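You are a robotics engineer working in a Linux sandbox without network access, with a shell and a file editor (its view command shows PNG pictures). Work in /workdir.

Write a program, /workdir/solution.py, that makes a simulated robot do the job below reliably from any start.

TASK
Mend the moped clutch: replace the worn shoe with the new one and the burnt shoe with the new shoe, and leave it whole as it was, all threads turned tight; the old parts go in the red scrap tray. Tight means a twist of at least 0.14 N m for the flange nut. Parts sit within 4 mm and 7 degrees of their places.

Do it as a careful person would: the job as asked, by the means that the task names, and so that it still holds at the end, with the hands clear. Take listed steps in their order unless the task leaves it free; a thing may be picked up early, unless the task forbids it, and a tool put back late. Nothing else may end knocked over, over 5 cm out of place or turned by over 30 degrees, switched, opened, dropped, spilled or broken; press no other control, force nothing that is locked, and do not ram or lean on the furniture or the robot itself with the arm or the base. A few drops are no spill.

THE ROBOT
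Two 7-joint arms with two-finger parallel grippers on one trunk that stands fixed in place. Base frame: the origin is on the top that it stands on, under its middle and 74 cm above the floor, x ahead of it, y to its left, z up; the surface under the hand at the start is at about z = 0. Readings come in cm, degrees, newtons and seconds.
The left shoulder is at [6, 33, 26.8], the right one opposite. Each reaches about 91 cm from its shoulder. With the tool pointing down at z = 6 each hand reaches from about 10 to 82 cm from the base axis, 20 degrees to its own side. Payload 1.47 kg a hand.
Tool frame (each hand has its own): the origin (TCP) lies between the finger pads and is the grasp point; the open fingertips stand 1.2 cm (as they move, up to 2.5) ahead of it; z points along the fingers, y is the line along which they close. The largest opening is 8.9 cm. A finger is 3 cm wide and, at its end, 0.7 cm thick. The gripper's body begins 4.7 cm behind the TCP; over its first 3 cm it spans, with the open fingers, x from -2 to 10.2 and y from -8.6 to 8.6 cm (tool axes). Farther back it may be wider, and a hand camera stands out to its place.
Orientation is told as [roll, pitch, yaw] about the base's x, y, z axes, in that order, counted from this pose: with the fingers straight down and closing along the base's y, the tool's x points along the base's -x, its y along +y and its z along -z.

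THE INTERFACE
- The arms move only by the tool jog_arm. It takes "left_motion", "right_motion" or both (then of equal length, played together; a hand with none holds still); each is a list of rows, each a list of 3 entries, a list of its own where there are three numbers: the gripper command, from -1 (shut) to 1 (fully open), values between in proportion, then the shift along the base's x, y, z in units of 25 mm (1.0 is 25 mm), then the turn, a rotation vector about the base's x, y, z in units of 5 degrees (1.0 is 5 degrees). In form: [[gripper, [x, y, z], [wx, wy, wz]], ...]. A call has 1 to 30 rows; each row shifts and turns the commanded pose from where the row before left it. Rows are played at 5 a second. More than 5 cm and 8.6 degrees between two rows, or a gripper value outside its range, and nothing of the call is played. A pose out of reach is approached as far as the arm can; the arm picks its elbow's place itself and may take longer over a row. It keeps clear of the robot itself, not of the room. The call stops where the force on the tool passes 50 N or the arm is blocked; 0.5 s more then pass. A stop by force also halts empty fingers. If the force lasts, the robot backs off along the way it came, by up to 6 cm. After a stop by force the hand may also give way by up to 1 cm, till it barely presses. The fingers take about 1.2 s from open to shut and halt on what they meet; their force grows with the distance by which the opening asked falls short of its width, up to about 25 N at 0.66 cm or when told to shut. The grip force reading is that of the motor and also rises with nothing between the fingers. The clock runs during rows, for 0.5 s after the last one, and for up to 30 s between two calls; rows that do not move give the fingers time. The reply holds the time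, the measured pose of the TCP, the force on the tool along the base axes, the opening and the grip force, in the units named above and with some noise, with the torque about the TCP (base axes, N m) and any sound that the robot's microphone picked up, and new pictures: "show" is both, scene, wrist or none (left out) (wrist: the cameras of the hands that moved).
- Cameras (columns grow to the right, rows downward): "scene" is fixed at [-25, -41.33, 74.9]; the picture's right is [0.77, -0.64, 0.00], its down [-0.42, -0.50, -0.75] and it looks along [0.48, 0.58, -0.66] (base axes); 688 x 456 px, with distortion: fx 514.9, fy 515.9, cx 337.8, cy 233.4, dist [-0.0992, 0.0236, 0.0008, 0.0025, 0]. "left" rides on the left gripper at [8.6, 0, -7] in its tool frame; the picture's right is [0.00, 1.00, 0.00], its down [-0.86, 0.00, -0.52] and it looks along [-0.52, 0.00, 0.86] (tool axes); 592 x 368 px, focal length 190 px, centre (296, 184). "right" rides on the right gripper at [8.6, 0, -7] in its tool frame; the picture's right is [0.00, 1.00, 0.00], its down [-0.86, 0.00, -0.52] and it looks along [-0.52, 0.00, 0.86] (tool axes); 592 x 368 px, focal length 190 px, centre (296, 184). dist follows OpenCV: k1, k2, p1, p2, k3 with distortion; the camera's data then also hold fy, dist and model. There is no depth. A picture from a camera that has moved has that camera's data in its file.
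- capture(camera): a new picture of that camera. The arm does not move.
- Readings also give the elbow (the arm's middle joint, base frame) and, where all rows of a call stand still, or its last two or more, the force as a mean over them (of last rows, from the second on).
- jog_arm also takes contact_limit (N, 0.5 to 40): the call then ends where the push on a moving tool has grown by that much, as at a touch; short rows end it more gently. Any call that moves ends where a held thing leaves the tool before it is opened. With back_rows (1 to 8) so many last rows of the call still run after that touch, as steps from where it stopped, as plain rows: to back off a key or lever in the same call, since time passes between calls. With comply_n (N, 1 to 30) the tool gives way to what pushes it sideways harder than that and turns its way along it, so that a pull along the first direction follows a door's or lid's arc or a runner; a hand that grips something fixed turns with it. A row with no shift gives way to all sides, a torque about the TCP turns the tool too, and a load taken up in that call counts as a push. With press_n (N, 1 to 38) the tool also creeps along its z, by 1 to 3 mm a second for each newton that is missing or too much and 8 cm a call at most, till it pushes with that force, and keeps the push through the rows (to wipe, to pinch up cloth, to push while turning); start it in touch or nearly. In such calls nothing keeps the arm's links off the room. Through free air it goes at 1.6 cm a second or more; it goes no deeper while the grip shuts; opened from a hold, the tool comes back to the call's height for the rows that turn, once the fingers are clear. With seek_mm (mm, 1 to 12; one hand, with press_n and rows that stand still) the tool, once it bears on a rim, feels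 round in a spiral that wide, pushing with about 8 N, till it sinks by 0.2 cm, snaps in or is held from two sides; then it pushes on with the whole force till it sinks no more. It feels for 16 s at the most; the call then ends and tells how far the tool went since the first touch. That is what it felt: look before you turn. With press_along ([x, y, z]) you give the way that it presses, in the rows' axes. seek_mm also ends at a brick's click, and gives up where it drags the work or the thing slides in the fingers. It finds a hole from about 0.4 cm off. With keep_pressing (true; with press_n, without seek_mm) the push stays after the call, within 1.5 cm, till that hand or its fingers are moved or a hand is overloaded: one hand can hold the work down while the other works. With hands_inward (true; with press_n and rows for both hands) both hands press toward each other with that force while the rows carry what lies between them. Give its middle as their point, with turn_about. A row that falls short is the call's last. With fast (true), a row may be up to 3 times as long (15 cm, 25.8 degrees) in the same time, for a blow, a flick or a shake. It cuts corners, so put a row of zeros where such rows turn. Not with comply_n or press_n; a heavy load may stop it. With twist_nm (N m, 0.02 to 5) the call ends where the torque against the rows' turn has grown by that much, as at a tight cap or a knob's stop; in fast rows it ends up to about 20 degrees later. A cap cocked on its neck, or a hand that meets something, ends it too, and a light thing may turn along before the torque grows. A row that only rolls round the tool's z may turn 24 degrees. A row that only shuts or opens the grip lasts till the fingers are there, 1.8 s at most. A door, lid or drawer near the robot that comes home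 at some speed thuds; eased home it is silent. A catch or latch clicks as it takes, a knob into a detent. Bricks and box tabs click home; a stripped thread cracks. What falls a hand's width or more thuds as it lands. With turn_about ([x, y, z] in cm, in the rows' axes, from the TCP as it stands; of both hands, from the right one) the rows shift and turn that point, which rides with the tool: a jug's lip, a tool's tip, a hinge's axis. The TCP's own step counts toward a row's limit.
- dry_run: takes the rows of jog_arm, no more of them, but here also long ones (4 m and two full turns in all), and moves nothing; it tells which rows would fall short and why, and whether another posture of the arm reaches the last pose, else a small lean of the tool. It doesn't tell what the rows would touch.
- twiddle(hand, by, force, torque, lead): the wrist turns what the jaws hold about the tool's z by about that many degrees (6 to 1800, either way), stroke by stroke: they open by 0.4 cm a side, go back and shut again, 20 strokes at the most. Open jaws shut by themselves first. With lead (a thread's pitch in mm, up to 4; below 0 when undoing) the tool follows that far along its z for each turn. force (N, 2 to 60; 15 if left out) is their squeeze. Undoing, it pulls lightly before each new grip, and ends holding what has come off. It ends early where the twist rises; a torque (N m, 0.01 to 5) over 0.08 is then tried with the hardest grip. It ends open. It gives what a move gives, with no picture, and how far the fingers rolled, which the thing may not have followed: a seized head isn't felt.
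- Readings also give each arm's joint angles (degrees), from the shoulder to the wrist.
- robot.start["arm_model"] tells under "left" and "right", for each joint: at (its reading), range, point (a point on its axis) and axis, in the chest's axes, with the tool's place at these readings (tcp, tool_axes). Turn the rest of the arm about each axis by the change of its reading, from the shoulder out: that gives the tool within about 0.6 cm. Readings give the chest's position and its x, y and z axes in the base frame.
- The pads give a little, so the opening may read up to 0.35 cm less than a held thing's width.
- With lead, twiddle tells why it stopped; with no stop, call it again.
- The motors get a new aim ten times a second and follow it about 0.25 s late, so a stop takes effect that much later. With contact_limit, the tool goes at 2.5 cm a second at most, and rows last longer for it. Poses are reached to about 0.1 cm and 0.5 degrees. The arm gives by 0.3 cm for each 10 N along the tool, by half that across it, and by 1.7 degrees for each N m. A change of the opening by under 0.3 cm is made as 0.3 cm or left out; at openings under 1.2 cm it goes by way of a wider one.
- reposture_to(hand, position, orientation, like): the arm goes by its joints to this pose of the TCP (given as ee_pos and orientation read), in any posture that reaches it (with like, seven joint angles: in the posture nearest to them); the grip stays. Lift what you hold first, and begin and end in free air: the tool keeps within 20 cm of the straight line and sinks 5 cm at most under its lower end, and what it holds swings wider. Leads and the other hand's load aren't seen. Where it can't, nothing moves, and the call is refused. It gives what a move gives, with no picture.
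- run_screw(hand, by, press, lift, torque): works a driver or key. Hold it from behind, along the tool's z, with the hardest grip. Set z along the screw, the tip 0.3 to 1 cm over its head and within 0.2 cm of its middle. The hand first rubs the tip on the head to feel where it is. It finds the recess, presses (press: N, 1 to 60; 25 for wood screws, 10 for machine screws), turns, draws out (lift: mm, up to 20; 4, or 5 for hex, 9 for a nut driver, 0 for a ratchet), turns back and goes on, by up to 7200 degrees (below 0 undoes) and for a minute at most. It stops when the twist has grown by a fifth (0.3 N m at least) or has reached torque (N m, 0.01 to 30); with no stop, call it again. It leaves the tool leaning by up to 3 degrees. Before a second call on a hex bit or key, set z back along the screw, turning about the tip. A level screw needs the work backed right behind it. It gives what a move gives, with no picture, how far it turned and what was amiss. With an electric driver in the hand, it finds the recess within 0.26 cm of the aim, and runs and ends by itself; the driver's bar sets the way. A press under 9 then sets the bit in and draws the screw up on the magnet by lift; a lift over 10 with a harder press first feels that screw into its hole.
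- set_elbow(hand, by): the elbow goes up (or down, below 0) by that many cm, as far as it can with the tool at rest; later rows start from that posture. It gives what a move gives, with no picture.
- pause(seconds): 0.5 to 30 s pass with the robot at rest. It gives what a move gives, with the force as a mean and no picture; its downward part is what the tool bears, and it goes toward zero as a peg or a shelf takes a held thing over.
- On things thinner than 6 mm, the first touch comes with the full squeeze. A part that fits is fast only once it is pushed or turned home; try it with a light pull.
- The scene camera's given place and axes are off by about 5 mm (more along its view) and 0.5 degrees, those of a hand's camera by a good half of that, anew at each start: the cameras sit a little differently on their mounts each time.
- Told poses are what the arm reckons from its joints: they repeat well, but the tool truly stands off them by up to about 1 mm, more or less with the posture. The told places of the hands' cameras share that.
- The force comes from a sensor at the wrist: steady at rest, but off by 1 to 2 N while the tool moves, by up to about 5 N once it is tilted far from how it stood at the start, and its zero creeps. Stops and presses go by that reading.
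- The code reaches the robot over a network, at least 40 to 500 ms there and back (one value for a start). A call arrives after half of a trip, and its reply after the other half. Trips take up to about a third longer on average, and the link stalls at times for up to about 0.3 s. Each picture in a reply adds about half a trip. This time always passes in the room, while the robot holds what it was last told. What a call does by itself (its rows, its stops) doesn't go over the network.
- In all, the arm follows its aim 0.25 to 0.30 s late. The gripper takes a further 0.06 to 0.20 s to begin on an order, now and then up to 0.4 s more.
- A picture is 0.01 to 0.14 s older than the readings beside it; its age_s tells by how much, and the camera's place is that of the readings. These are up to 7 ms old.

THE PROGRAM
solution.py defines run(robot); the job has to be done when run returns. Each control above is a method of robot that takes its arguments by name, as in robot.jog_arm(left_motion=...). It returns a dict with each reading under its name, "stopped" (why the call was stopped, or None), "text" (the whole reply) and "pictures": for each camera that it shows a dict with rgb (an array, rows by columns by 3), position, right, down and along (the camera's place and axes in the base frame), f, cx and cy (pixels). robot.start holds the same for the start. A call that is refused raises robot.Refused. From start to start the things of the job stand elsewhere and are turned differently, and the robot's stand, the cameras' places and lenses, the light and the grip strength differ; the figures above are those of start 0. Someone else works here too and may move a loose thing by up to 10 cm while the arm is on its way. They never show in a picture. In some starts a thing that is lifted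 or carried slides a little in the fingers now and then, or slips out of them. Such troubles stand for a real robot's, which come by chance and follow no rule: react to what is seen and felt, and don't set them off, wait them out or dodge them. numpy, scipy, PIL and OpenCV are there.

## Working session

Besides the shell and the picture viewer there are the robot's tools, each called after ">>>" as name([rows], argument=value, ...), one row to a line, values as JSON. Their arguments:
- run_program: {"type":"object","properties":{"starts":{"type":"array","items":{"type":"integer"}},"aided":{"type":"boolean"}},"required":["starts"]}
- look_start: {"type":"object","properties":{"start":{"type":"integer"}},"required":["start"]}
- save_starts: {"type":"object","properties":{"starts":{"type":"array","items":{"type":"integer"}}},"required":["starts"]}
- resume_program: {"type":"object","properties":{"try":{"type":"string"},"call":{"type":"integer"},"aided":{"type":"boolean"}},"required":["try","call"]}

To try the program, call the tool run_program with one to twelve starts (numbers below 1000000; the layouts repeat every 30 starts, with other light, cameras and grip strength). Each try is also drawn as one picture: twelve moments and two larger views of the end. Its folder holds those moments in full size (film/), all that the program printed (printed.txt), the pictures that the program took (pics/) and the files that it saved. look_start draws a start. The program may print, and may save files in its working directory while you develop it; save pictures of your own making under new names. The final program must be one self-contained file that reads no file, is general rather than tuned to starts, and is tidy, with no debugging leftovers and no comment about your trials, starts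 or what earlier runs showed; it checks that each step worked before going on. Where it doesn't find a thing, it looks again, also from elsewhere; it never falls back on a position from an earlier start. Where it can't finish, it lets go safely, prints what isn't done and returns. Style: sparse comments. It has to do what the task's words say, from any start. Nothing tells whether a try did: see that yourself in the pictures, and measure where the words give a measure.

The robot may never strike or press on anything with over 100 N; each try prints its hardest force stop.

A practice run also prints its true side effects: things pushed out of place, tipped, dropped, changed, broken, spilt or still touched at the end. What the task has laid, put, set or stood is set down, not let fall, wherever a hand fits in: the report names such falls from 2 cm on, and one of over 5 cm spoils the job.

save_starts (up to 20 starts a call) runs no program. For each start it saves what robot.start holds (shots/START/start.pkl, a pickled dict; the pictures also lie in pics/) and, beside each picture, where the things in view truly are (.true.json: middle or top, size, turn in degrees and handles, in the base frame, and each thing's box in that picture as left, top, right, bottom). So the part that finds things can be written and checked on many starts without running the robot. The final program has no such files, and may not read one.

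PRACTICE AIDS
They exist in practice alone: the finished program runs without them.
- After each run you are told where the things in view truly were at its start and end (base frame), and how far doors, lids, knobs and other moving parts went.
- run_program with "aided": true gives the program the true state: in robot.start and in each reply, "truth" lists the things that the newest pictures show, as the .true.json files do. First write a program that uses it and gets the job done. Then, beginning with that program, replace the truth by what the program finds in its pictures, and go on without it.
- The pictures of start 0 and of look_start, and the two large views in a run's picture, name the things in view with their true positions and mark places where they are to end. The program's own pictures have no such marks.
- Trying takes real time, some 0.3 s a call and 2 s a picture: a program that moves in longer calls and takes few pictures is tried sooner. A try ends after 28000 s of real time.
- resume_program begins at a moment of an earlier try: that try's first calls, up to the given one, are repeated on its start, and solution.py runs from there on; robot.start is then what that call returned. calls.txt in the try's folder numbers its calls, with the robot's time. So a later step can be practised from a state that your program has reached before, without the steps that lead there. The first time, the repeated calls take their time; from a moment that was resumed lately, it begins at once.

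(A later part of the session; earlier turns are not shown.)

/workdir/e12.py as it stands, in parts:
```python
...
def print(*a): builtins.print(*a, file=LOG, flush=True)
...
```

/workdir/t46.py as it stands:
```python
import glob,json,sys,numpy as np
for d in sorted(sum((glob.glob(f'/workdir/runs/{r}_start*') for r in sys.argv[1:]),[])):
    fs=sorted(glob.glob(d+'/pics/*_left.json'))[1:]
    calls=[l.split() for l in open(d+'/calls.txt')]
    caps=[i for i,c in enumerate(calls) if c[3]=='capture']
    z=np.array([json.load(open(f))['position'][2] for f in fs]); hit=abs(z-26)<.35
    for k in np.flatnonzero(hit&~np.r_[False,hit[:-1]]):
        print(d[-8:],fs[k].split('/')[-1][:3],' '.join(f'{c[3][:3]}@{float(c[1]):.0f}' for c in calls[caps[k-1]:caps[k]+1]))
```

>>> run_program(starts=[567,1091,1071,1056,1027,563])

```text
start 567: the program ran to its end; ended at 1039 s after 392 calls; force stops 0; side effects: none; picture: runs/093_start567/film.png
truly, at the start (base frame, cm): new shoe middle [25.2, -1.8, 1.4], turned 154.0 degrees; new shoe middle [12.3, 21.4, 1.4], turned 68.0 degrees; blue shoe spring middle [14.3, 0.3, 5.9], turned 175.0 degrees; clutch bell middle [14.5, 3.0, 6.1], turned -90.0 degrees; flange nut middle [14.5, 3.0, 9.3], turned -90.0 degrees; worn shoe middle [16.4, 2.8, 4.9], turned -90.0 degrees; burnt shoe middle [12.6, 3.2, 4.9], turned 90.0 degrees; red scrap tray top [15.5, -16.5, 0.4], turned -90.0 degrees; clutch leaflet middle [43.6, 2.9, 13.3], turned -86.0 degrees; red scrap tray middle [15.5, -16.5, 1.3], turned -90.0 degrees
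truly, at the end (base frame, cm): new shoe middle [12.6, 3.1, 4.9], turned 91.0 degrees; new shoe middle [16.4, 2.9, 4.9], turned -90.0 degrees; blue shoe spring middle [14.6, 5.7, 5.9], turned 176.0 degrees; blue shoe spring middle [14.3, 0.2, 5.9], turned 176.0 degrees; clutch bell middle [14.5, 3.0, 6.1], turned -90.0 degrees; flange nut middle [14.5, 3.0, 9.3], turned -96.0 degrees; worn shoe middle [20.2, -16.9, 1.8], turned 135.0 degrees; burnt shoe middle [13.8, -16.7, 1.8], turned 137.0 degrees; red scrap tray top [15.5, -16.5, 0.4], turned -90.0 degrees; red scrap tray middle [15.5, -16.5, 1.3], turned -90.0 degrees; clutch leaflet middle [43.6, 2.9, 13.3], turned -86.0 degrees; thick washer middle [15.8, 40.6, 2.1], turned -90.0 degrees; hollow dowel middle [10.6, 40.6, 1.6], turned -90.0 degrees; long head nut middle [21.0, 40.6, 2.1], turned -90.0 degrees
The clutch has both new shoes, its nut is tight, and the old shoes are in the tray.

start 1091: the program ran to its end; ended at 1000 s after 388 calls; force stops 0; side effects: none; picture: runs/093_start1091/film.png
truly, at the start (base frame, cm): new shoe middle [12.2, 8.5, 1.4], turned 8.0 degrees; new shoe middle [34.4, 17.1, 1.4], turned 73.0 degrees; blue shoe spring middle [29.7, -4.3, 5.9], turned 175.0 degrees; blue shoe spring middle [29.3, -9.7, 5.9], turned 175.0 degrees; clutch bell middle [29.5, -7.0, 6.1], turned -90.0 degrees; flange nut middle [29.5, -7.0, 9.3], turned -90.0 degrees; worn shoe middle [31.4, -7.2, 4.9], turned -90.0 degrees; burnt shoe middle [27.6, -6.8, 4.9], turned 90.0 degrees; red scrap tray top [30.5, -26.5, 0.4], turned -90.0 degrees; clutch leaflet middle [55.8, 3.7, 13.3], turned -87.0 degrees; red scrap tray middle [30.5, -26.5, 1.3], turned -90.0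 degrees; long head nut middle [36.0, 30.6, 2.1], turned -90.0 degrees; red plug cap middle [41.4, 33.8, 3.4], turned -90.0 degrees; thick washer middle [30.8, 30.6, 2.1], turned -90.0 degrees
truly, at the end (base frame, cm): new shoe middle [31.4, -7.1, 4.9], turned -90.0 degrees; new shoe middle [27.5, -6.8, 4.9], turned 90.0 degrees; blue shoe spring middle [29.7, -4.2, 5.9], turned 175.0 degrees; blue shoe spring middle [29.2, -9.7, 5.9], turned 175.0 degrees; clutch bell middle [29.5, -7.0, 6.1], turned -90.0 degrees; flange nut middle [29.5, -7.0, 9.3], turned 86.0 degrees; worn shoe middle [35.4, -26.2, 1.8], turned 90.0 degrees; burnt shoe middle [28.3, -26.4, 1.8], turned 90.0 degrees; red scrap tray top [30.5, -26.5, 0.4], turned -90.0 degrees; red scrap tray middle [30.5, -26.5, 1.3], turned -90.0 degrees; clutch leaflet middle [55.8, 3.7, 13.3], turned -87.0 degrees; hollow dowel middle [25.6, 30.6, 1.6], turned -90.0 degrees
The clutch has both new shoes, its nut is tight, and the old shoes are in the tray.

start 1071: the program ran to its end; ended at 1217 s after 538 calls; force stops 0; side effects: none; picture: runs/093_start1071/film.png
truly, at the start (base frame, cm): new shoe middle [22.3, 22.7, 1.4], turned 45.0 degrees; new shoe middle [31.6, 3.4, 1.4], turned 173.0 degrees; clutch bell middle [19.5, -2.0, 6.1], turned -90.0 degrees; flange nut middle [19.5, -2.0, 9.3], turned -90.0 degrees; worn shoe middle [21.4, -2.2, 4.9], turned -90.0 degrees; burnt shoe middle [17.6, -1.8, 4.9], turned 90.0 degrees; red scrap tray top [20.5, -21.5, 0.4], turned -90.0 degrees; clutch leaflet middle [51.6, -9.5, 13.3], turned -87.0 degrees; red plug cap middle [31.4, 38.8, 3.4], turned -90.0 degrees; red scrap tray middle [20.5, -21.5, 1.3], turned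 -90.0 degrees; long head nut middle [26.0, 35.6, 2.1], turned -90.0 degrees; long head nut middle [26.0, 40.0, 2.1], turned -90.0 degrees; thick washer middle [20.8, 35.6, 2.1], turned -90.0 degrees; new spark plug middle [31.4, 46.6, 4.7], turned -90.0 degrees; thick washer middle [20.8, 40.0, 2.1], turned -90.0 degrees; long head nut middle [26.0, 44.4, 2.1], turned -90.0 degrees
truly, at the end (base frame, cm): new shoe middle [21.4, -2.1, 4.9], turned -89.0 degrees; new shoe middle [17.6, -1.8, 4.9], turned 90.0 degrees; blue shoe spring middle [19.7, 0.7, 5.9], turned 175.0 degrees; blue shoe spring middle [19.3, -4.7, 5.9], turned 175.0 degrees; clutch bell middle [19.5, -2.0, 6.1], turned -90.0 degrees; flange nut middle [19.5, -2.0, 9.3], turned -94.0 degrees; worn shoe middle [24.8, -21.2, 1.8], turned 90.0 degrees; burnt shoe middle [18.2, -22.9, 1.8], turned 132.0 degrees; red scrap tray top [20.5, -21.5, 0.4], turned -90.0 degrees; red scrap tray middle [20.5, -21.5, 1.3], turned -90.0 degrees; clutch leaflet middle [51.6, -9.5, 13.3], turned -87.0 degrees; thick washer middle [20.8, 35.6, 2.1], turned -90.0 degrees; hollow dowel middle [15.6, 35.6, 1.6], turned -90.0 degrees; long head nut middle [26.0, 35.6, 2.1], turned -90.0 degrees
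The clutch has both new shoes, its nut is tight, and the old shoes are in the tray.

start 1056: the program ran to its end; ended at 1181 s after 518 calls; force stops 0; side effects: none; picture: runs/093_start1056/film.png
truly, at the start (base frame, cm): new shoe middle [20.1, 23.4, 1.4], turned -142.0 degrees; new shoe middle [39.6, 22.6, 1.4], turned -158.0 degrees; blue shoe spring middle [29.7, 10.7, 5.9], turned 175.0 degrees; blue shoe spring middle [29.3, 5.3, 5.9], turned 175.0 degrees; clutch bell middle [29.5, 8.0, 6.1], turned -90.0 degrees; flange nut middle [29.5, 8.0, 9.3], turned -90.0 degrees; worn shoe middle [31.4, 7.8, 4.9], turned -90.0 degrees; burnt shoe middle [27.6, 8.2, 4.9], turned 90.0 degrees; red scrap tray top [30.5, -11.5, 0.4], turned -90.0 degrees; clutch leaflet middle [58.1, 1.8, 13.3], turned -90.0 degrees; long head nut middle [36.0, 45.6, 2.1], turned -90.0 degrees; thick washer middle [30.8, 45.6, 2.1], turned -90.0 degrees; red plug cap middle [41.4, 48.8, 3.4], turned -90.0 degrees; hollow dowel middle [25.6, 45.6, 1.6], turned -90.0 degrees; long head nut middle [36.0, 50.0, 2.1], turned -90.0 degrees; thick washer middle [30.8, 50.0, 2.1], turned -90.0 degrees
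truly, at the end (base frame, cm): new shoe middle [31.5, 7.8, 4.9], turned -90.0 degrees; new shoe middle [27.6, 8.1, 4.9], turned 91.0 degrees; blue shoe spring middle [29.7, 10.7, 5.9], turned 176.0 degrees; blue shoe spring middle [29.3, 5.2, 5.9], turned 176.0 degrees; clutch bell middle [29.5, 8.0, 6.1], turned -90.0 degrees; flange nut middle [29.5, 8.0, 9.3], turned -97.0 degrees; worn shoe middle [36.0, -12.1, 1.8], turned 105.0 degrees; burnt shoe middle [29.4, -11.3, 1.8], turned 92.0 degrees; red scrap tray top [30.5, -11.5, 0.4], turned -90.0 degrees; red scrap tray middle [30.5, -11.5, 1.3], turned -90.0 degrees; clutch leaflet middle [58.1, 1.8, 13.3], turned -90.0 degrees; thick washer middle [30.8, 45.6, 2.1], turned -90.0 degrees; hollow dowel middle [25.6, 45.6, 1.6], turned -90.0 degrees; long head nut middle [36.0, 45.6, 2.1], turned -90.0 degrees
The clutch has both new shoes, its nut is tight, and the old shoes are in the tray.

start 1027: the program ran to its end; ended at 987 s after 407 calls; force stops 0; side effects: none; picture: runs/093_start1027/film.png
truly, at the start (base frame, cm): new shoe middle [0.4, 20.4, 1.4], turned -164.0 degrees; new shoe middle [22.1, 28.4, 1.4], turned 166.0 degrees; blue shoe spring middle [14.7, 10.7, 5.9], turned 175.0 degrees; clutch bell middle [14.5, 8.0, 6.1], turned -90.0 degrees; flange nut middle [14.5, 8.0, 9.3], turned -90.0 degrees; worn shoe middle [16.4, 7.8, 4.9], turned -90.0 degrees; red scrap tray top [15.5, -11.5, 0.4], turned -90.0 degrees; clutch leaflet middle [47.3, 1.8, 13.3], turned -91.0 degrees; red plug cap middle [26.4, 48.8, 3.4], turned -90.0 degrees; new spark plug middle [26.4, 56.6, 4.7], turned -90.0 degrees; long head nut middle [21.0, 45.6, 2.1], turned -90.0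 degrees; long head nut middle [21.0, 50.0, 2.1], turned -90.0 degrees; long head nut middle [21.0, 54.4, 2.1], turned -90.0 degrees; thick washer middle [15.8, 45.6, 2.1], turned -90.0 degrees; thick washer middle [15.8, 50.0, 2.1], turned -90.0 degrees; long head nut middle [21.0, 58.8, 2.1], turned -90.0 degrees
truly, at the end (base frame, cm): new shoe middle [12.6, 8.1, 4.9], turned 91.0 degrees; new shoe middle [16.5, 7.9, 4.9], turned -90.0 degrees; blue shoe spring middle [14.7, 10.7, 5.9], turned 176.0 degrees; blue shoe spring middle [14.3, 5.2, 5.9], turned 176.0 degrees; clutch bell middle [14.5, 8.0, 6.1], turned -90.0 degrees; flange nut middle [14.5, 8.0, 9.3], turned -96.0 degrees; worn shoe middle [20.3, -11.8, 1.8], turned 135.0 degrees; burnt shoe middle [13.0, -12.0, 1.8], turned 121.0 degrees; red scrap tray top [15.5, -11.5, 0.4], turned -90.0 degrees; red scrap tray middle [15.5, -11.5, 1.3], turned -90.0 degrees; clutch leaflet middle [47.3, 1.8, 13.3], turned -91.0 degrees; hollow dowel middle [10.6, 45.6, 1.6], turned -90.0 degrees; long head nut middle [21.0, 45.6, 2.1], turned -90.0 degrees
The clutch has both new shoes, its nut is tight, and the old shoes are in the tray.

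start 563: the program ran to its end; ended at 905 s after 345 calls; force stops 0; side effects: none; picture: runs/093_start563/film.png
truly, at the start (base frame, cm): new shoe middle [6.1, 17.9, 1.4], turned -115.0 degrees; new shoe middle [41.1, 26.2, 1.4], turned -91.0 degrees; blue shoe spring middle [29.7, 5.7, 5.9], turned 175.0 degrees; blue shoe spring middle [29.3, 0.3, 5.9], turned 175.0 degrees; clutch bell middle [29.5, 3.0, 6.1], turned -90.0 degrees; flange nut middle [29.5, 3.0, 9.3], turned -90.0 degrees; worn shoe middle [31.4, 2.8, 4.9], turned -90.0 degrees; burnt shoe middle [27.6, 3.2, 4.9], turned 90.0 degrees; red scrap tray top [30.5, -16.5, 0.4], turned -90.0 degrees; long head nut middle [36.0, 40.6, 2.1], turned -90.0 degrees; red plug cap middle [41.4, 43.8, 3.4], turned -90.0 degrees; thick washer middle [30.8, 40.6, 2.1], turned -90.0 degrees; clutch leaflet middle [59.7, 2.9, 13.3], turned -88.0 degrees; long head nut middle [36.0, 45.0, 2.1], turned -90.0 degrees; red scrap tray middle [30.5, -16.5, 1.3], turned -90.0 degrees; hollow dowel middle [25.6, 40.6, 1.6], turned -90.0 degrees
truly, at the end (base frame, cm): new shoe middle [27.6, 3.2, 4.9], turned 90.0 degrees; new shoe middle [31.4, 2.8, 4.9], turned -89.0 degrees; blue shoe spring middle [29.7, 5.7, 5.9], turned 175.0 degrees; blue shoe spring middle [29.3, 0.3, 5.9], turned 175.0 degrees; clutch bell middle [29.5, 3.0, 6.1], turned -90.0 degrees; flange nut middle [29.5, 3.0, 9.3], turned -98.0 degrees; worn shoe middle [34.9, -17.3, 1.8], turned 90.0 degrees; burnt shoe middle [28.8, -16.3, 1.8], turned 90.0 degrees; red scrap tray top [30.5, -16.5, 0.4], turned -90.0 degrees; red scrap tray middle [30.5, -16.5, 1.3], turned -90.0 degrees; clutch leaflet middle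 [59.7, 2.9, 13.3], turned -88.0 degrees; thick washer middle [30.8, 40.6, 2.1], turned -90.0 degrees; hollow dowel middle [25.6, 40.6, 1.6], turned -90.0 degrees; long head nut middle [36.0, 40.6, 2.1], turned -90.0 degrees
The clutch has both new shoes, its nut is tight, and the old shoes are in the tray.
```

```bash
cd /workdir && cp solution.py old/final_6.py && rm -rf old/src_v14 && cp -r src old/src_v14 && python t46.py 093 | cut -c1-110; for s in 1091 567 563 1071; do echo $s; awk '{d=$2-p; if ($4=="twiddle") print $1,d; p=$2}' runs/093_start$s/calls.txt | tr '\n' ';'; echo; done; tail -14 runs/093_start1091/calls.txt | tr '\n' ';'
```

```text
tart1027 191 cap@429 jog@431 jog@432 jog@436 jog@438 dry@438 jog@441 jog@442 jog@444 dry@444 jog@450 cap@450
tart1056 344 cap@647 dry@650 jog@652 jog@654 jog@657 jog@662 jog@663 jog@665 dry@666 jog@673 jog@674 cap@674
tart1056 385 cap@704 dry@715 jog@722 jog@724 jog@726 jog@728 jog@733 jog@734 jog@736 dry@737 jog@744 jog@745 c
tart1056 423 cap@774 dry@789 jog@795 jog@797 jog@799 jog@802 jog@806 jog@808 jog@810 dry@810 jog@817 jog@819 c
tart1056 467 cap@855 dry@871 jog@877 jog@878 jog@880 jog@883 jog@886 jog@888 jog@890 dry@890 jog@896 cap@896
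tart1071 237 cap@503 jog@506 jog@510 jog@511 jog@514 dry@514 jog@516 jog@517 jog@519 dry@519 jog@521 cap@521
tart1071 419 cap@792 jog@795 jog@799 jog@800 dry@801 jog@803 jog@804 jog@806 dry@806 jog@808 cap@808
tart1071 473 cap@842 dry@853 jog@855 jog@857 jog@861 jog@862 jog@864 dry@866 jog@867 rep@868 dry@884 jog@885 j
tart1071 525 cap@946 dry@958 jog@960 jog@962 jog@966 jog@968 jog@970 dry@971 jog@972 jog@973 jog@975 jog@976 j
tart1091 065 cap@62 jog@64 jog@65 jog@66 jog@67 jog@68 jog@71 twi@123 jog@128 twi@180 jog@185 twi@235 jog@237 
tart1091 113 cap@278 dry@291 jog@294 jog@295 jog@299 jog@301 jog@303 dry@303 jog@306 jog@308 jog@311 jog@312 j
1091
42 51.8;44 51.7;46 50.2;379 41.4;381 41.5;383 42.2;385 12.5;
567
46 52;48 52.2;50 49.5;383 42.7;385 43.3;387 43.5;389 12.3;
563
42 51.6;44 52.2;46 49.1;335 41.7;337 42.3;339 42.2;341 12.5;
1071
47 51.6;49 51.6;51 49.4;529 41.2;531 41.9;533 41.8;535 12;
375 835.1 s capture;376 836.7 s jog_arm;377 837.6 s jog_arm;378 840.6 s jog_arm;379 882.0 s twiddle;380 887.6 s jog_arm;381 929.1 s twiddle;382 934.5 s jog_arm;383 976.7 s twiddle;384 982.0 s jog_arm;385 994.5 s twiddle;386 995.9 s jog_arm;387 997.8 s jog_arm;388 999.5 s jog_arm;
```

```bash
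cd /workdir && cat > solution.py <<'EOF'
def run(robot):
    s = robot.start
    print('last:', s['stopped'], s['left_ee_pos'], s['left_orientation'], s['left_width'])
    print([l for l in s['text'].split('\n') if 'roll' in l or 'twist' in l][:3])
    r = robot.twiddle(hand='left', by=90, force=30, lead=1.25, torque=.2)
    print('again:', r['stopped'], r['left_ee_pos'], r['left_orientation'])
    print([l for l in r['text'].split('\n') if 'roll' in l or 'twist' in l][:3])
EOF
```

```text
(no output)
```

>>> resume_program(try="093_start1091", call=385)

```text
start 1091: the program ran to its end; ended at 1007 s after 1 calls; force stops 0; side effects: none; picture: runs/094_start1091/film.png
truly, at the start (base frame, cm): new shoe middle [12.2, 8.5, 1.4], turned 8.0 degrees; new shoe middle [34.4, 17.1, 1.4], turned 73.0 degrees; blue shoe spring middle [29.7, -4.3, 5.9], turned 175.0 degrees; blue shoe spring middle [29.3, -9.7, 5.9], turned 175.0 degrees; clutch bell middle [29.5, -7.0, 6.1], turned -90.0 degrees; flange nut middle [29.5, -7.0, 9.3], turned -90.0 degrees; worn shoe middle [31.4, -7.2, 4.9], turned -90.0 degrees; burnt shoe middle [27.6, -6.8, 4.9], turned 90.0 degrees; red scrap tray top [30.5, -26.5, 0.4], turned -90.0 degrees; clutch leaflet middle [55.8, 3.7, 13.3], turned -87.0 degrees; red scrap tray middle [30.5, -26.5, 1.3], turned -90.0 degrees; long head nut middle [36.0, 30.6, 2.1], turned -90.0 degrees; red plug cap middle [41.4, 33.8, 3.4], turned -90.0 degrees; thick washer middle [30.8, 30.6, 2.1], turned -90.0 degrees
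truly, at the end (base frame, cm): new shoe middle [31.4, -7.1, 4.9], turned -90.0 degrees; new shoe middle [27.5, -6.8, 4.9], turned 90.0 degrees; blue shoe spring middle [29.7, -4.2, 5.9], turned 175.0 degrees; blue shoe spring middle [29.2, -9.7, 5.9], turned 175.0 degrees; clutch bell middle [29.5, -7.0, 6.1], turned -90.0 degrees; flange nut middle [29.5, -7.0, 9.3], turned 85.0 degrees; worn shoe middle [35.4, -26.2, 1.8], turned 90.0 degrees; burnt shoe middle [28.3, -26.4, 1.8], turned 90.0 degrees; red scrap tray top [30.5, -26.5, 0.4], turned -90.0 degrees; red scrap tray middle [30.5, -26.5, 1.3], turned -90.0 degrees; clutch leaflet middle [55.8, 3.7, 13.3], turned -87.0 degrees; thick washer middle [30.8, 30.6, 2.1], turned -90.0 degrees; hollow dowel middle [25.6, 30.6, 1.6], turned -90.0 degrees; long head nut middle [36.0, 30.6, 2.1], turned -90.0 degrees; thick washer middle [30.8, 35.0, 2.1], turned -90.0 degrees; red plug cap middle [41.4, 33.8, 3.4], turned -90.0 degrees
last: the twist at the wrist rose to the torque asked for [29.54, -6.95, 11.37] [0.0, 0.1, -123.2] 2.64
['fingers rolled: 1.0', 'stopped: the twist at the wrist rose to the torque asked for']
again: the twist at the wrist rose to the torque asked for [29.56, -6.93, 11.34] [0.0, 0.1, -126.0]
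['fingers rolled: 1.0', 'stopped: the twist at the wrist rose to the torque asked for']
```

```bash
cd /workdir && cp old/final_6.py solution.py && wc -l solution.py
```

```text
1835 solution.py
```

>>> run_program(starts=[540,541,542,543,544,545,546,547,548,549])

```text
start 540: the program ran to its end; ended at 938 s after 382 calls; force stops 0; side effects: none; picture: runs/095_start540/film.png
truly, at the start (base frame, cm): new shoe middle [13.9, 17.9, 1.4], turned -110.0 degrees; new shoe middle [26.7, 22.9, 1.4], turned -31.0 degrees; clutch bell middle [14.5, 3.0, 6.1], turned -90.0 degrees; flange nut middle [14.5, 3.0, 9.3], turned -90.0 degrees; worn shoe middle [16.4, 2.8, 4.9], turned -90.0 degrees; burnt shoe middle [12.6, 3.2, 4.9], turned 90.0 degrees; red scrap tray top [15.5, -16.5, 0.4], turned -90.0 degrees; clutch leaflet middle [46.2, 2.8, 13.3], turned -91.0 degrees; red plug cap middle [26.4, 43.8, 3.4], turned -90.0 degrees; long head nut middle [21.0, 40.6, 2.1], turned -90.0 degrees; long head nut middle [21.0, 45.0, 2.1], turned -90.0 degrees; new spark plug middle [26.4, 51.6, 4.7], turned -90.0 degrees; thick washer middle [15.8, 40.6, 2.1], turned -90.0 degrees; long head nut middle [21.0, 49.4, 2.1], turned -90.0 degrees; wooden peg board middle [18.8, 47.2, 1.2], turned -90.0 degrees
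truly, at the end (base frame, cm): new shoe middle [16.5, 2.8, 4.9], turned -90.0 degrees; new shoe middle [12.6, 3.1, 4.9], turned 91.0 degrees; blue shoe spring middle [14.7, 5.6, 5.9], turned 176.0 degrees; blue shoe spring middle [14.3, 0.2, 5.9], turned 176.0 degrees; clutch bell middle [14.5, 3.0, 6.1], turned -90.0 degrees; flange nut middle [14.5, 3.0, 9.3], turned -110.0 degrees; worn shoe middle [20.4, -16.8, 1.8], turned 135.0 degrees; burnt shoe middle [13.3, -15.6, 1.8], turned 137.0 degrees; red scrap tray top [15.5, -16.5, 0.4], turned -90.0 degrees; red scrap tray middle [15.5, -16.5, 1.3], turned -90.0 degrees; clutch leaflet middle [46.2, 2.8, 13.3], turned -91.0 degrees; thick washer middle [15.8, 40.6, 2.1], turned -90.0 degrees; hollow dowel middle [10.6, 40.6, 1.6], turned -90.0 degrees; long head nut middle [21.0, 40.6, 2.1], turned -90.0 degrees
The clutch has both new shoes, its nut is tight, and the old shoes are in the tray.

start 541: the program ran to its end; ended at 927 s after 355 calls; force stops 0; side effects: none; picture: runs/095_start541/film.png
truly, at the start (base frame, cm): new shoe middle [38.5, 12.4, 1.4], turned 123.0 degrees; new shoe middle [11.7, 16.3, 1.4], turned 147.0 degrees; blue shoe spring middle [29.7, 5.7, 5.9], turned 175.0 degrees; blue shoe spring middle [29.3, 0.3, 5.9], turned 175.0 degrees; clutch bell middle [29.5, 3.0, 6.1], turned -90.0 degrees; flange nut middle [29.5, 3.0, 9.3], turned -90.0 degrees; worn shoe middle [31.4, 2.8, 4.9], turned -90.0 degrees; burnt shoe middle [27.6, 3.2, 4.9], turned 90.0 degrees; red scrap tray top [30.5, -16.5, 0.4], turned -90.0 degrees; red scrap tray middle [30.5, -16.5, 1.3], turned -90.0 degrees; clutch leaflet middle [56.0, 11.1, 13.3], turned -92.0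 degrees; long head nut middle [36.0, 40.6, 2.1], turned -90.0 degrees; thick washer middle [30.8, 40.6, 2.1], turned -90.0 degrees
truly, at the end (base frame, cm): new shoe middle [27.6, 3.1, 4.9], turned 91.0 degrees; new shoe middle [31.5, 2.8, 4.9], turned -90.0 degrees; blue shoe spring middle [29.7, 5.6, 5.9], turned 176.0 degrees; blue shoe spring middle [29.3, 0.2, 5.9], turned 176.0 degrees; clutch bell middle [29.5, 3.0, 6.1], turned -90.0 degrees; flange nut middle [29.5, 3.0, 9.3], turned -97.0 degrees; worn shoe middle [34.9, -16.2, 1.8], turned 90.0 degrees; burnt shoe middle [28.2, -16.3, 1.8], turned 90.0 degrees; red scrap tray top [30.5, -16.5, 0.4], turned -90.0 degrees; red scrap tray middle [30.5, -16.5, 1.3], turned -90.0 degrees; clutch leaflet middle [56.0, 11.1, 13.3], turned -92.0 degrees
The clutch has both new shoes, its nut is tight, and the old shoes are in the tray.

start 542: the program ran to its end; ended at 1012 s after 389 calls; force stops 0; side effects: none; picture: runs/095_start542/film.png
truly, at the start (base frame, cm): new shoe middle [30.5, 12.8, 1.4], turned -3.0 degrees; new shoe middle [32.7, -0.1, 1.4], turned 47.0 degrees; blue shoe spring middle [19.7, 5.7, 5.9], turned 175.0 degrees; blue shoe spring middle [19.3, 0.3, 5.9], turned 175.0 degrees; clutch bell middle [19.5, 3.0, 6.1], turned -90.0 degrees; flange nut middle [19.5, 3.0, 9.3], turned -90.0 degrees; worn shoe middle [21.4, 2.8, 4.9], turned -90.0 degrees; burnt shoe middle [17.6, 3.2, 4.9], turned 90.0 degrees; red scrap tray top [20.5, -16.5, 0.4], turned -90.0 degrees; clutch leaflet middle [51.1, 3.1, 13.3], turned -93.0 degrees; red scrap tray middle [20.5, -16.5, 1.3], turned -90.0 degrees; red plug cap middle [31.4, 43.8, 3.4], turned -90.0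 degrees; long head nut middle [26.0, 40.6, 2.1], turned -90.0 degrees; thick washer middle [20.8, 40.6, 2.1], turned -90.0 degrees; long head nut middle [26.0, 45.0, 2.1], turned -90.0 degrees; hollow dowel middle [15.6, 40.6, 1.6], turned -90.0 degrees
truly, at the end (base frame, cm): new shoe middle [17.6, 3.1, 4.9], turned 90.0 degrees; new shoe middle [21.4, 2.9, 4.9], turned -89.0 degrees; blue shoe spring middle [19.7, 5.6, 5.9], turned 176.0 degrees; blue shoe spring middle [19.3, 0.2, 5.9], turned 176.0 degrees; clutch bell middle [19.5, 3.0, 6.1], turned -90.0 degrees; flange nut middle [19.5, 3.0, 9.3], turned -97.0 degrees; worn shoe middle [25.3, -17.3, 1.8], turned 90.0 degrees; burnt shoe middle [18.8, -16.3, 1.8], turned 89.0 degrees; red scrap tray top [20.5, -16.5, 0.4], turned -90.0 degrees; red scrap tray middle [20.5, -16.5, 1.3], turned -90.0 degrees; clutch leaflet middle [51.1, 3.1, 13.3], turned -93.0 degrees; hollow dowel middle [15.6, 40.6, 1.6], turned -90.0 degrees
The clutch has both new shoes, its nut is tight, and the old shoes are in the tray.

start 543: the program ran to its end; ended at 920 s after 358 calls; force stops 0; side effects: none; picture: runs/095_start543/film.png
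truly, at the start (base frame, cm): new shoe middle [28.3, 6.7, 1.4], turned -69.0 degrees; blue shoe spring middle [14.7, 5.7, 5.9], turned 175.0 degrees; clutch bell middle [14.5, 3.0, 6.1], turned -90.0 degrees; flange nut middle [14.5, 3.0, 9.3], turned -90.0 degrees; worn shoe middle [16.4, 2.8, 4.9], turned -90.0 degrees; burnt shoe middle [12.6, 3.2, 4.9], turned 90.0 degrees; red scrap tray top [15.5, -16.5, 0.4], turned -90.0 degrees; clutch leaflet middle [47.4, 5.4, 13.3], turned -89.0 degrees; red plug cap middle [26.4, 43.8, 3.4], turned -90.0 degrees; long head nut middle [21.0, 40.6, 2.1], turned -90.0 degrees; long head nut middle [21.0, 45.0, 2.1], turned -90.0 degrees; new spark plug middle [26.4, 51.6, 4.7], turned -90.0 degrees; long head nut middle [21.0, 49.4, 2.1], turned -90.0 degrees; wooden peg board middle [18.8, 47.2, 1.2], turned -90.0 degrees; long head nut middle [21.0, 53.8, 2.1], turned -90.0 degrees; red scrap tray middle [15.5, -16.5, 1.3], turned -90.0 degrees
truly, at the end (base frame, cm): new shoe middle [16.4, 2.9, 4.9], turned -90.0 degrees; new shoe middle [12.5, 3.2, 4.9], turned 90.0 degrees; blue shoe spring middle [14.7, 5.8, 5.9], turned 175.0 degrees; blue shoe spring middle [14.2, 0.3, 5.9], turned 176.0 degrees; clutch bell middle [14.5, 3.0, 6.1], turned -90.0 degrees; flange nut middle [14.5, 3.0, 9.3], turned -94.0 degrees; worn shoe middle [19.8, -16.8, 1.8], turned 135.0 degrees; burnt shoe middle [13.7, -17.8, 1.8], turned 136.0 degrees; red scrap tray top [15.5, -16.5, 0.4], turned -90.0 degrees; red scrap tray middle [15.5, -16.5, 1.3], turned -90.0 degrees; clutch leaflet middle [47.4, 5.4, 13.3], turned -89.0 degrees; hollow dowel middle [10.6, 40.6, 1.6], turned -90.0 degrees; long head nut middle [21.0,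 40.6, 2.1], turned -90.0 degrees
The clutch has both new shoes, its nut is tight, and the old shoes are in the tray.

start 544: the program ran to its end; ended at 847 s after 342 calls; force stops 0; side effects: none; picture: runs/095_start544/film.png
truly, at the start (base frame, cm): new shoe middle [34.9, 8.2, 1.4], turned -37.0 degrees; blue shoe spring middle [24.7, 10.7, 5.9], turned 175.0 degrees; blue shoe spring middle [24.3, 5.3, 5.9], turned 175.0 degrees; clutch bell middle [24.5, 8.0, 6.1], turned -90.0 degrees; flange nut middle [24.5, 8.0, 9.3], turned -90.0 degrees; worn shoe middle [26.4, 7.8, 4.9], turned -90.0 degrees; burnt shoe middle [22.5, 8.2, 4.9], turned 90.0 degrees; red scrap tray top [25.5, -11.5, 0.4], turned -90.0 degrees; clutch leaflet middle [55.4, -1.2, 13.3], turned -89.0 degrees; red scrap tray middle [25.5, -11.5, 1.3], turned -90.0 degrees; long head nut middle [31.0, 45.6, 2.1], turned -90.0 degrees; red plug cap middle [36.4, 48.8, 3.4], turned -90.0 degrees; thick washer middle [25.8, 45.6, 2.1], turned -90.0 degrees; long head nut middle [31.0, 50.0, 2.1], turned -90.0 degrees; thick washer middle [25.8, 50.0, 2.1], turned -90.0 degrees; new spark plug middle [36.4, 56.6, 4.7], turned -90.0 degrees
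truly, at the end (base frame, cm): new shoe middle [22.6, 8.1, 4.9], turned 91.0 degrees; new shoe middle [26.4, 7.8, 4.9], turned -89.0 degrees; blue shoe spring middle [24.6, 10.7, 5.9], turned 176.0 degrees; blue shoe spring middle [24.3, 5.2, 5.9], turned 176.0 degrees; clutch bell middle [24.5, 8.0, 6.1], turned -90.0 degrees; flange nut middle [24.5, 8.0, 9.3], turned -95.0 degrees; worn shoe middle [30.3, -12.2, 1.8], turned 90.0 degrees; burnt shoe middle [23.8, -11.3, 1.8], turned 90.0 degrees; red scrap tray top [25.5, -11.5, 0.4], turned -90.0 degrees; red scrap tray middle [25.5, -11.5, 1.3], turned -90.0 degrees; clutch leaflet middle [55.4, -1.2, 13.3], turned -89.0 degrees; thick washer middle [25.8, 45.6, 2.1], turned -90.0 degrees; long head nut middle [31.0, 45.6, 2.1], turned -90.0 degrees
The clutch has both new shoes, its nut is tight, and the old shoes are in the tray.

start 545: the program ran to its end; ended at 975 s after 404 calls; force stops 0; side effects: none; picture: runs/095_start545/film.png
truly, at the start (base frame, cm): new shoe middle [38.3, 28.9, 1.4], turned 106.0 degrees; new shoe middle [22.0, 27.8, 1.4], turned 60.0 degrees; blue shoe spring middle [24.7, 5.7, 5.9], turned 175.0 degrees; blue shoe spring middle [24.3, 0.3, 5.9], turned 175.0 degrees; clutch bell middle [24.5, 3.0, 6.1], turned -90.0 degrees; flange nut middle [24.5, 3.0, 9.3], turned -90.0 degrees; worn shoe middle [26.4, 2.8, 4.9], turned -90.0 degrees; burnt shoe middle [22.6, 3.2, 4.9], turned 90.0 degrees; red scrap tray top [25.5, -16.5, 0.4], turned -90.0 degrees; clutch leaflet middle [53.9, -3.8, 13.3], turned -87.0 degrees; red plug cap middle [36.4, 43.8, 3.4], turned -90.0 degrees; long head nut middle [31.0, 40.6, 2.1], turned -90.0 degrees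; thick washer middle [25.8, 40.6, 2.1], turned -90.0 degrees; long head nut middle [31.0, 45.0, 2.1], turned -90.0 degrees; thick washer middle [25.8, 45.0, 2.1], turned -90.0 degrees; new spark plug middle [36.4, 51.6, 4.7], turned -90.0 degrees
truly, at the end (base frame, cm): new shoe middle [26.4, 2.9, 4.9], turned -90.0 degrees; new shoe middle [22.6, 3.1, 4.9], turned 90.0 degrees; blue shoe spring middle [24.8, 5.7, 5.9], turned 175.0 degrees; blue shoe spring middle [24.3, 0.2, 5.9], turned 176.0 degrees; clutch bell middle [24.5, 3.0, 6.1], turned -90.0 degrees; flange nut middle [24.5, 3.0, 9.3], turned -67.0 degrees; worn shoe middle [29.9, -17.3, 1.8], turned 90.0 degrees; burnt shoe middle [22.7, -15.2, 1.8], turned 90.0 degrees; red scrap tray top [25.5, -16.5, 0.4], turned -90.0 degrees; red scrap tray middle [25.5, -16.5, 1.3], turned -90.0 degrees; clutch leaflet middle [53.9, -3.8, 13.3], turned -87.0 degrees
The clutch has both new shoes, its nut is tight, and the old shoes are in the tray.

start 546: the program ran to its end; ended at 894 s after 353 calls; force stops 0; side effects: none; picture: runs/095_start546/film.png
truly, at the start (base frame, cm): new shoe middle [20.1, 23.4, 1.4], turned -142.0 degrees; new shoe middle [39.6, 22.6, 1.4], turned -158.0 degrees; blue shoe spring middle [29.7, 10.7, 5.9], turned 175.0 degrees; blue shoe spring middle [29.3, 5.3, 5.9], turned 175.0 degrees; clutch bell middle [29.5, 8.0, 6.1], turned -90.0 degrees; flange nut middle [29.5, 8.0, 9.3], turned -90.0 degrees; worn shoe middle [31.4, 7.8, 4.9], turned -90.0 degrees; burnt shoe middle [27.5, 8.2, 4.9], turned 90.0 degrees; red scrap tray top [30.5, -11.5, 0.4], turned -90.0 degrees; clutch leaflet middle [58.1, 1.8, 13.3], turned -90.0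 degrees; red scrap tray middle [30.5, -11.5, 1.3], turned -90.0 degrees; long head nut middle [36.0, 45.6, 2.1], turned -90.0 degrees; thick washer middle [30.8, 45.6, 2.1], turned -90.0 degrees; red plug cap middle [41.4, 48.8, 3.4], turned -90.0 degrees; hollow dowel middle [25.6, 45.6, 1.6], turned -90.0 degrees; long head nut middle [36.0, 50.0, 2.1], turned -90.0 degrees
truly, at the end (base frame, cm): new shoe middle [31.5, 7.8, 4.9], turned -90.0 degrees; new shoe middle [27.6, 8.1, 4.9], turned 91.0 degrees; blue shoe spring middle [29.7, 10.6, 5.9], turned 175.0 degrees; blue shoe spring middle [29.3, 5.2, 5.9], turned 176.0 degrees; clutch bell middle [29.5, 8.0, 6.1], turned -90.0 degrees; flange nut middle [29.5, 8.0, 9.3], turned -97.0 degrees; worn shoe middle [36.1, -11.3, 1.8], turned 105.0 degrees; burnt shoe middle [29.4, -10.3, 1.8], turned 90.0 degrees; red scrap tray top [30.5, -11.5, 0.4], turned -90.0 degrees; red scrap tray middle [30.5, -11.5, 1.3], turned -90.0 degrees; clutch leaflet middle [58.1, 1.8, 13.3], turned -90.0 degrees; thick washer middle [30.8, 45.6, 2.1], turned -90.0 degrees; hollow dowel middle [25.6, 45.6, 1.6], turned -90.0 degrees; long head nut middle [36.0, 45.6, 2.1], turned -90.0 degrees
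The clutch has both new shoes, its nut is tight, and the old shoes are in the tray.

start 547: the program ran to its end; ended at 1093 s after 466 calls; force stops 0; side effects: none; picture: runs/095_start547/film.png
truly, at the start (base frame, cm): new shoe middle [0.4, 20.4, 1.4], turned -164.0 degrees; new shoe middle [22.1, 28.4, 1.4], turned 166.0 degrees; blue shoe spring middle [14.7, 10.7, 5.9], turned 175.0 degrees; clutch bell middle [14.5, 8.0, 6.1], turned -90.0 degrees; flange nut middle [14.5, 8.0, 9.3], turned -90.0 degrees; worn shoe middle [16.4, 7.8, 4.9], turned -90.0 degrees; burnt shoe middle [12.6, 8.2, 4.9], turned 90.0 degrees; red scrap tray top [15.5, -11.5, 0.4], turned -90.0 degrees; clutch leaflet middle [47.3, 1.8, 13.3], turned -91.0 degrees; red plug cap middle [26.4, 48.8, 3.4], turned -90.0 degrees; long head nut middle [21.0, 45.6, 2.1], turned -90.0 degrees; new spark plug middle [26.4, 56.6, 4.7], turned -90.0 degrees; long head nut middle [21.0, 50.0, 2.1], turned -90.0 degrees; thick washer middle [15.8, 45.6, 2.1], turned -90.0 degrees; long head nut middle [21.0, 54.4, 2.1], turned -90.0 degrees; thick washer middle [15.8, 50.0, 2.1], turned -90.0 degrees
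truly, at the end (base frame, cm): new shoe middle [12.5, 8.2, 4.9], turned 90.0 degrees; new shoe middle [16.4, 7.9, 4.9], turned -89.0 degrees; blue shoe spring middle [14.6, 10.8, 5.9], turned 176.0 degrees; blue shoe spring middle [14.2, 5.3, 5.9], turned 176.0 degrees; clutch bell middle [14.5, 8.0, 6.1], turned -90.0 degrees; flange nut middle [14.5, 8.0, 9.3], turned -96.0 degrees; worn shoe middle [20.1, -10.7, 1.8], turned 131.0 degrees; burnt shoe middle [14.2, -12.0, 1.8], turned 120.0 degrees; red scrap tray top [15.5, -11.5, 0.4], turned -90.0 degrees; red scrap tray middle [15.5, -11.5, 1.3], turned -90.0 degrees; clutch leaflet middle [47.3, 1.8, 13.3], turned -91.0 degrees; hollow dowel middle [10.6, 45.6, 1.6], turned -90.0 degrees; long head nut middle [21.0, 45.6, 2.1], turned -90.0 degrees
The clutch has both new shoes, its nut is tight, and the old shoes are in the tray.

start 548: the program ran to its end; ended at 882 s after 363 calls; force stops 0; side effects: none; picture: runs/095_start548/film.png
truly, at the start (base frame, cm): new shoe middle [13.1, 16.8, 1.4], turned -123.0 degrees; new shoe middle [29.5, 15.7, 1.4], turned -57.0 degrees; blue shoe spring middle [29.7, -4.3, 5.9], turned 175.0 degrees; blue shoe spring middle [29.3, -9.7, 5.9], turned 175.0 degrees; clutch bell middle [29.5, -7.0, 6.1], turned -90.0 degrees; flange nut middle [29.5, -7.0, 9.3], turned -90.0 degrees; worn shoe middle [31.4, -7.2, 4.9], turned -90.0 degrees; burnt shoe middle [27.6, -6.8, 4.9], turned 90.0 degrees; red scrap tray top [30.5, -26.5, 0.4], turned -90.0 degrees; red scrap tray middle [30.5, -26.5, 1.3], turned -90.0 degrees; clutch leaflet middle [60.9, -8.3, 13.3], turned -88.0 degrees; long head nut middle [36.0, 30.6, 2.1], turned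 -90.0 degrees; thick washer middle [30.8, 30.6, 2.1], turned -90.0 degrees; red plug cap middle [41.4, 33.8, 3.4], turned -90.0 degrees; hollow dowel middle [25.6, 30.6, 1.6], turned -90.0 degrees; long head nut middle [36.0, 35.0, 2.1], turned -90.0 degrees
truly, at the end (base frame, cm): new shoe middle [27.6, -6.9, 4.9], turned 91.0 degrees; new shoe middle [31.5, -7.2, 4.9], turned -90.0 degrees; blue shoe spring middle [29.8, -4.3, 5.9], turned 176.0 degrees; blue shoe spring middle [29.4, -9.7, 5.9], turned 176.0 degrees; clutch bell middle [29.5, -7.0, 6.1], turned -90.0 degrees; flange nut middle [29.5, -7.0, 9.3], turned -96.0 degrees; worn shoe middle [34.8, -26.3, 1.8], turned 90.0 degrees; burnt shoe middle [28.3, -26.2, 1.8], turned 91.0 degrees; red scrap tray top [30.5, -26.5, 0.4], turned -90.0 degrees; red scrap tray middle [30.5, -26.5, 1.3], turned -90.0 degrees; clutch leaflet middle [60.9, -8.3, 13.3], turned -88.0 degrees; hollow dowel middle [25.6, 30.6, 1.6], turned -90.0 degrees
The clutch has both new shoes, its nut is tight, and the old shoes are in the tray.

start 549: the program ran to its end; ended at 947 s after 424 calls; force stops 0; side effects: none; picture: runs/095_start549/film.png
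truly, at the start (base frame, cm): new shoe middle [38.4, 9.4, 1.4], turned 171.0 degrees; new shoe middle [9.8, 17.0, 1.4], turned -138.0 degrees; blue shoe spring middle [24.7, 10.7, 5.9], turned 175.0 degrees; blue shoe spring middle [24.3, 5.3, 5.9], turned 175.0 degrees; clutch bell middle [24.5, 8.0, 6.1], turned -90.0 degrees; flange nut middle [24.5, 8.0, 9.3], turned -90.0 degrees; worn shoe middle [26.4, 7.8, 4.9], turned -90.0 degrees; burnt shoe middle [22.6, 8.2, 4.9], turned 90.0 degrees; red scrap tray top [25.5, -11.5, 0.4], turned -90.0 degrees; clutch leaflet middle [56.1, -0.6, 13.3], turned -94.0 degrees; red scrap tray middle [25.5, -11.5, 1.3], turned -90.0 degrees; red plug cap middle [36.4, 48.8, 3.4], turned -90.0 degrees; long head nut middle [31.0, 45.6, 2.1], turned -90.0 degrees; thick washer middle [25.8, 45.6, 2.1], turned -90.0 degrees; long head nut middle [31.0, 50.0, 2.1], turned -90.0 degrees; hollow dowel middle [20.6, 45.6, 1.6], turned -90.0 degrees
truly, at the end (base frame, cm): new shoe middle [26.5, 7.8, 4.9], turned -90.0 degrees; new shoe middle [22.6, 8.1, 4.9], turned 91.0 degrees; blue shoe spring middle [24.7, 10.6, 5.9], turned 175.0 degrees; blue shoe spring middle [24.3, 5.2, 5.9], turned 175.0 degrees; clutch bell middle [24.5, 8.0, 6.1], turned -90.0 degrees; flange nut middle [24.5, 8.0, 9.3], turned -96.0 degrees; worn shoe middle [29.8, -12.3, 1.8], turned 90.0 degrees; burnt shoe middle [23.8, -11.3, 1.8], turned 90.0 degrees; red scrap tray top [25.5, -11.5, 0.4], turned -90.0 degrees; red scrap tray middle [25.5, -11.5, 1.3], turned -90.0 degrees; clutch leaflet middle [56.1, -0.6, 13.3], turned -94.0 degrees; hollow dowel middle [20.6, 45.6, 1.6], turned -90.0 degrees
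The clutch has both new shoes, its nut is tight, and the old shoes are in the tray.
```

```bash
cd /workdir && cmp solution.py old/final_6.py && cmp solution.py runs/095_start545/solution.py && echo same && python t46.py 095 | cut -c1-150; for s in 545 540; do echo $s; awk '{d=$2-p; if ($4=="twiddle") print $1,d; p=$2}' runs/095_start$s/calls.txt | tr '\n' ';'; echo; done; cat runs/095_start54*/printed.txt | sort | uniq -c
```

```text
same
start542 278 cap@627 jog@629 dry@629 jog@632 cap@632
start545 222 cap@478 jog@480 jog@484 jog@486 jog@488 dry@488 jog@491 jog@492 jog@494 dry@494 jog@495 cap@495
start545 261 cap@547 jog@548 dry@549 jog@554 cap@554
start547 105 cap@281 jog@283 jog@287 jog@289 jog@290 dry@291 jog@294 jog@295 jog@297 dry@297 jog@301 cap@301
545
42 52.8;44 51.9;46 50.4;395 42.3;397 42.2;399 42.6;401 14.6;
540
46 52.2;48 51.5;50 49.9;373 41.6;375 43.7;377 43;379 12.5;
     10 The clutch has both new shoes, its nut is tight, and the old shoes are in the tray.
```

View /workdir/runs/095_start545/film.png

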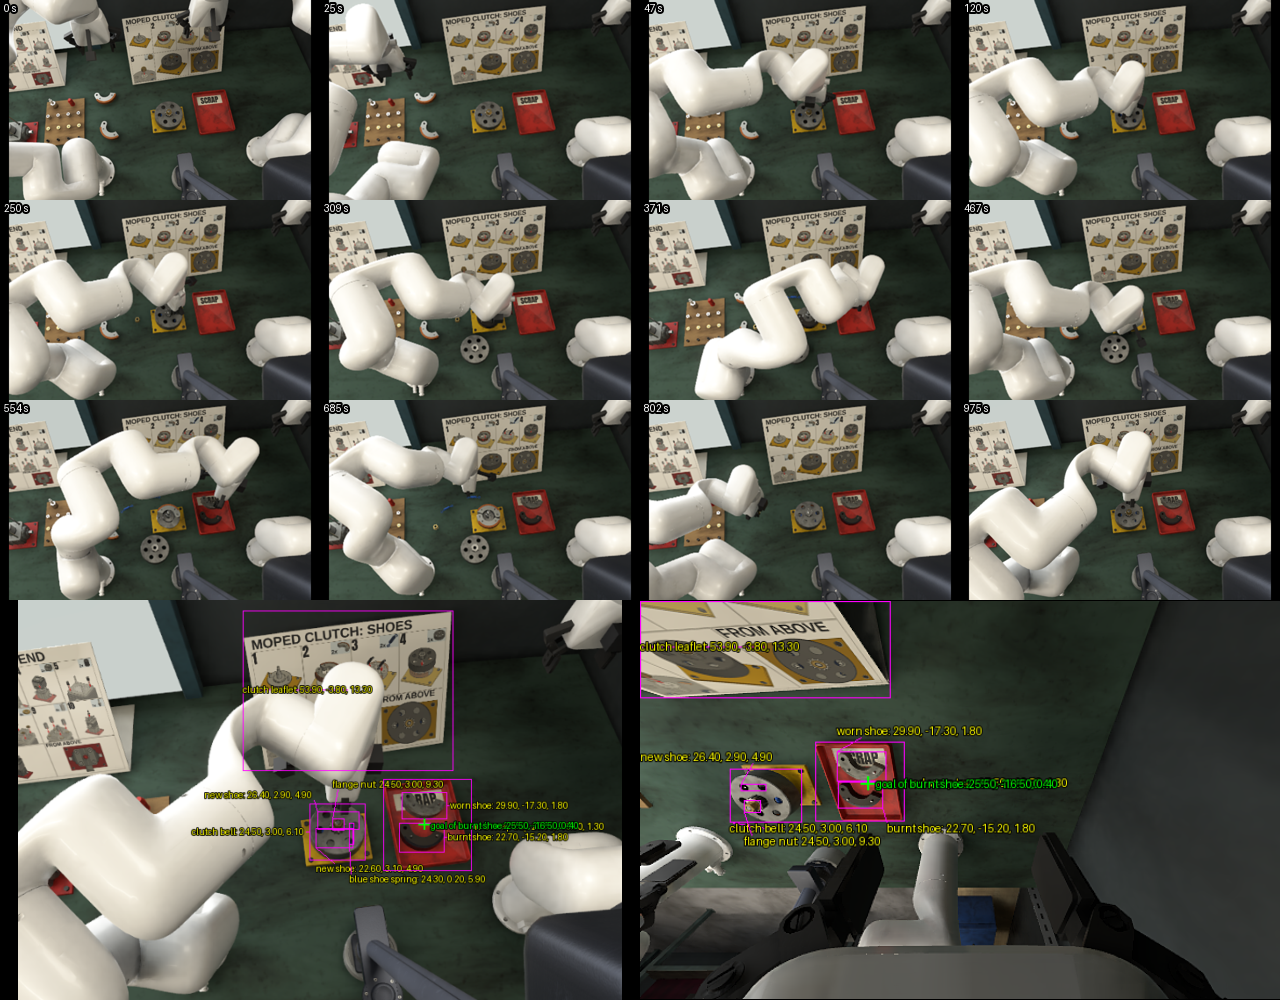

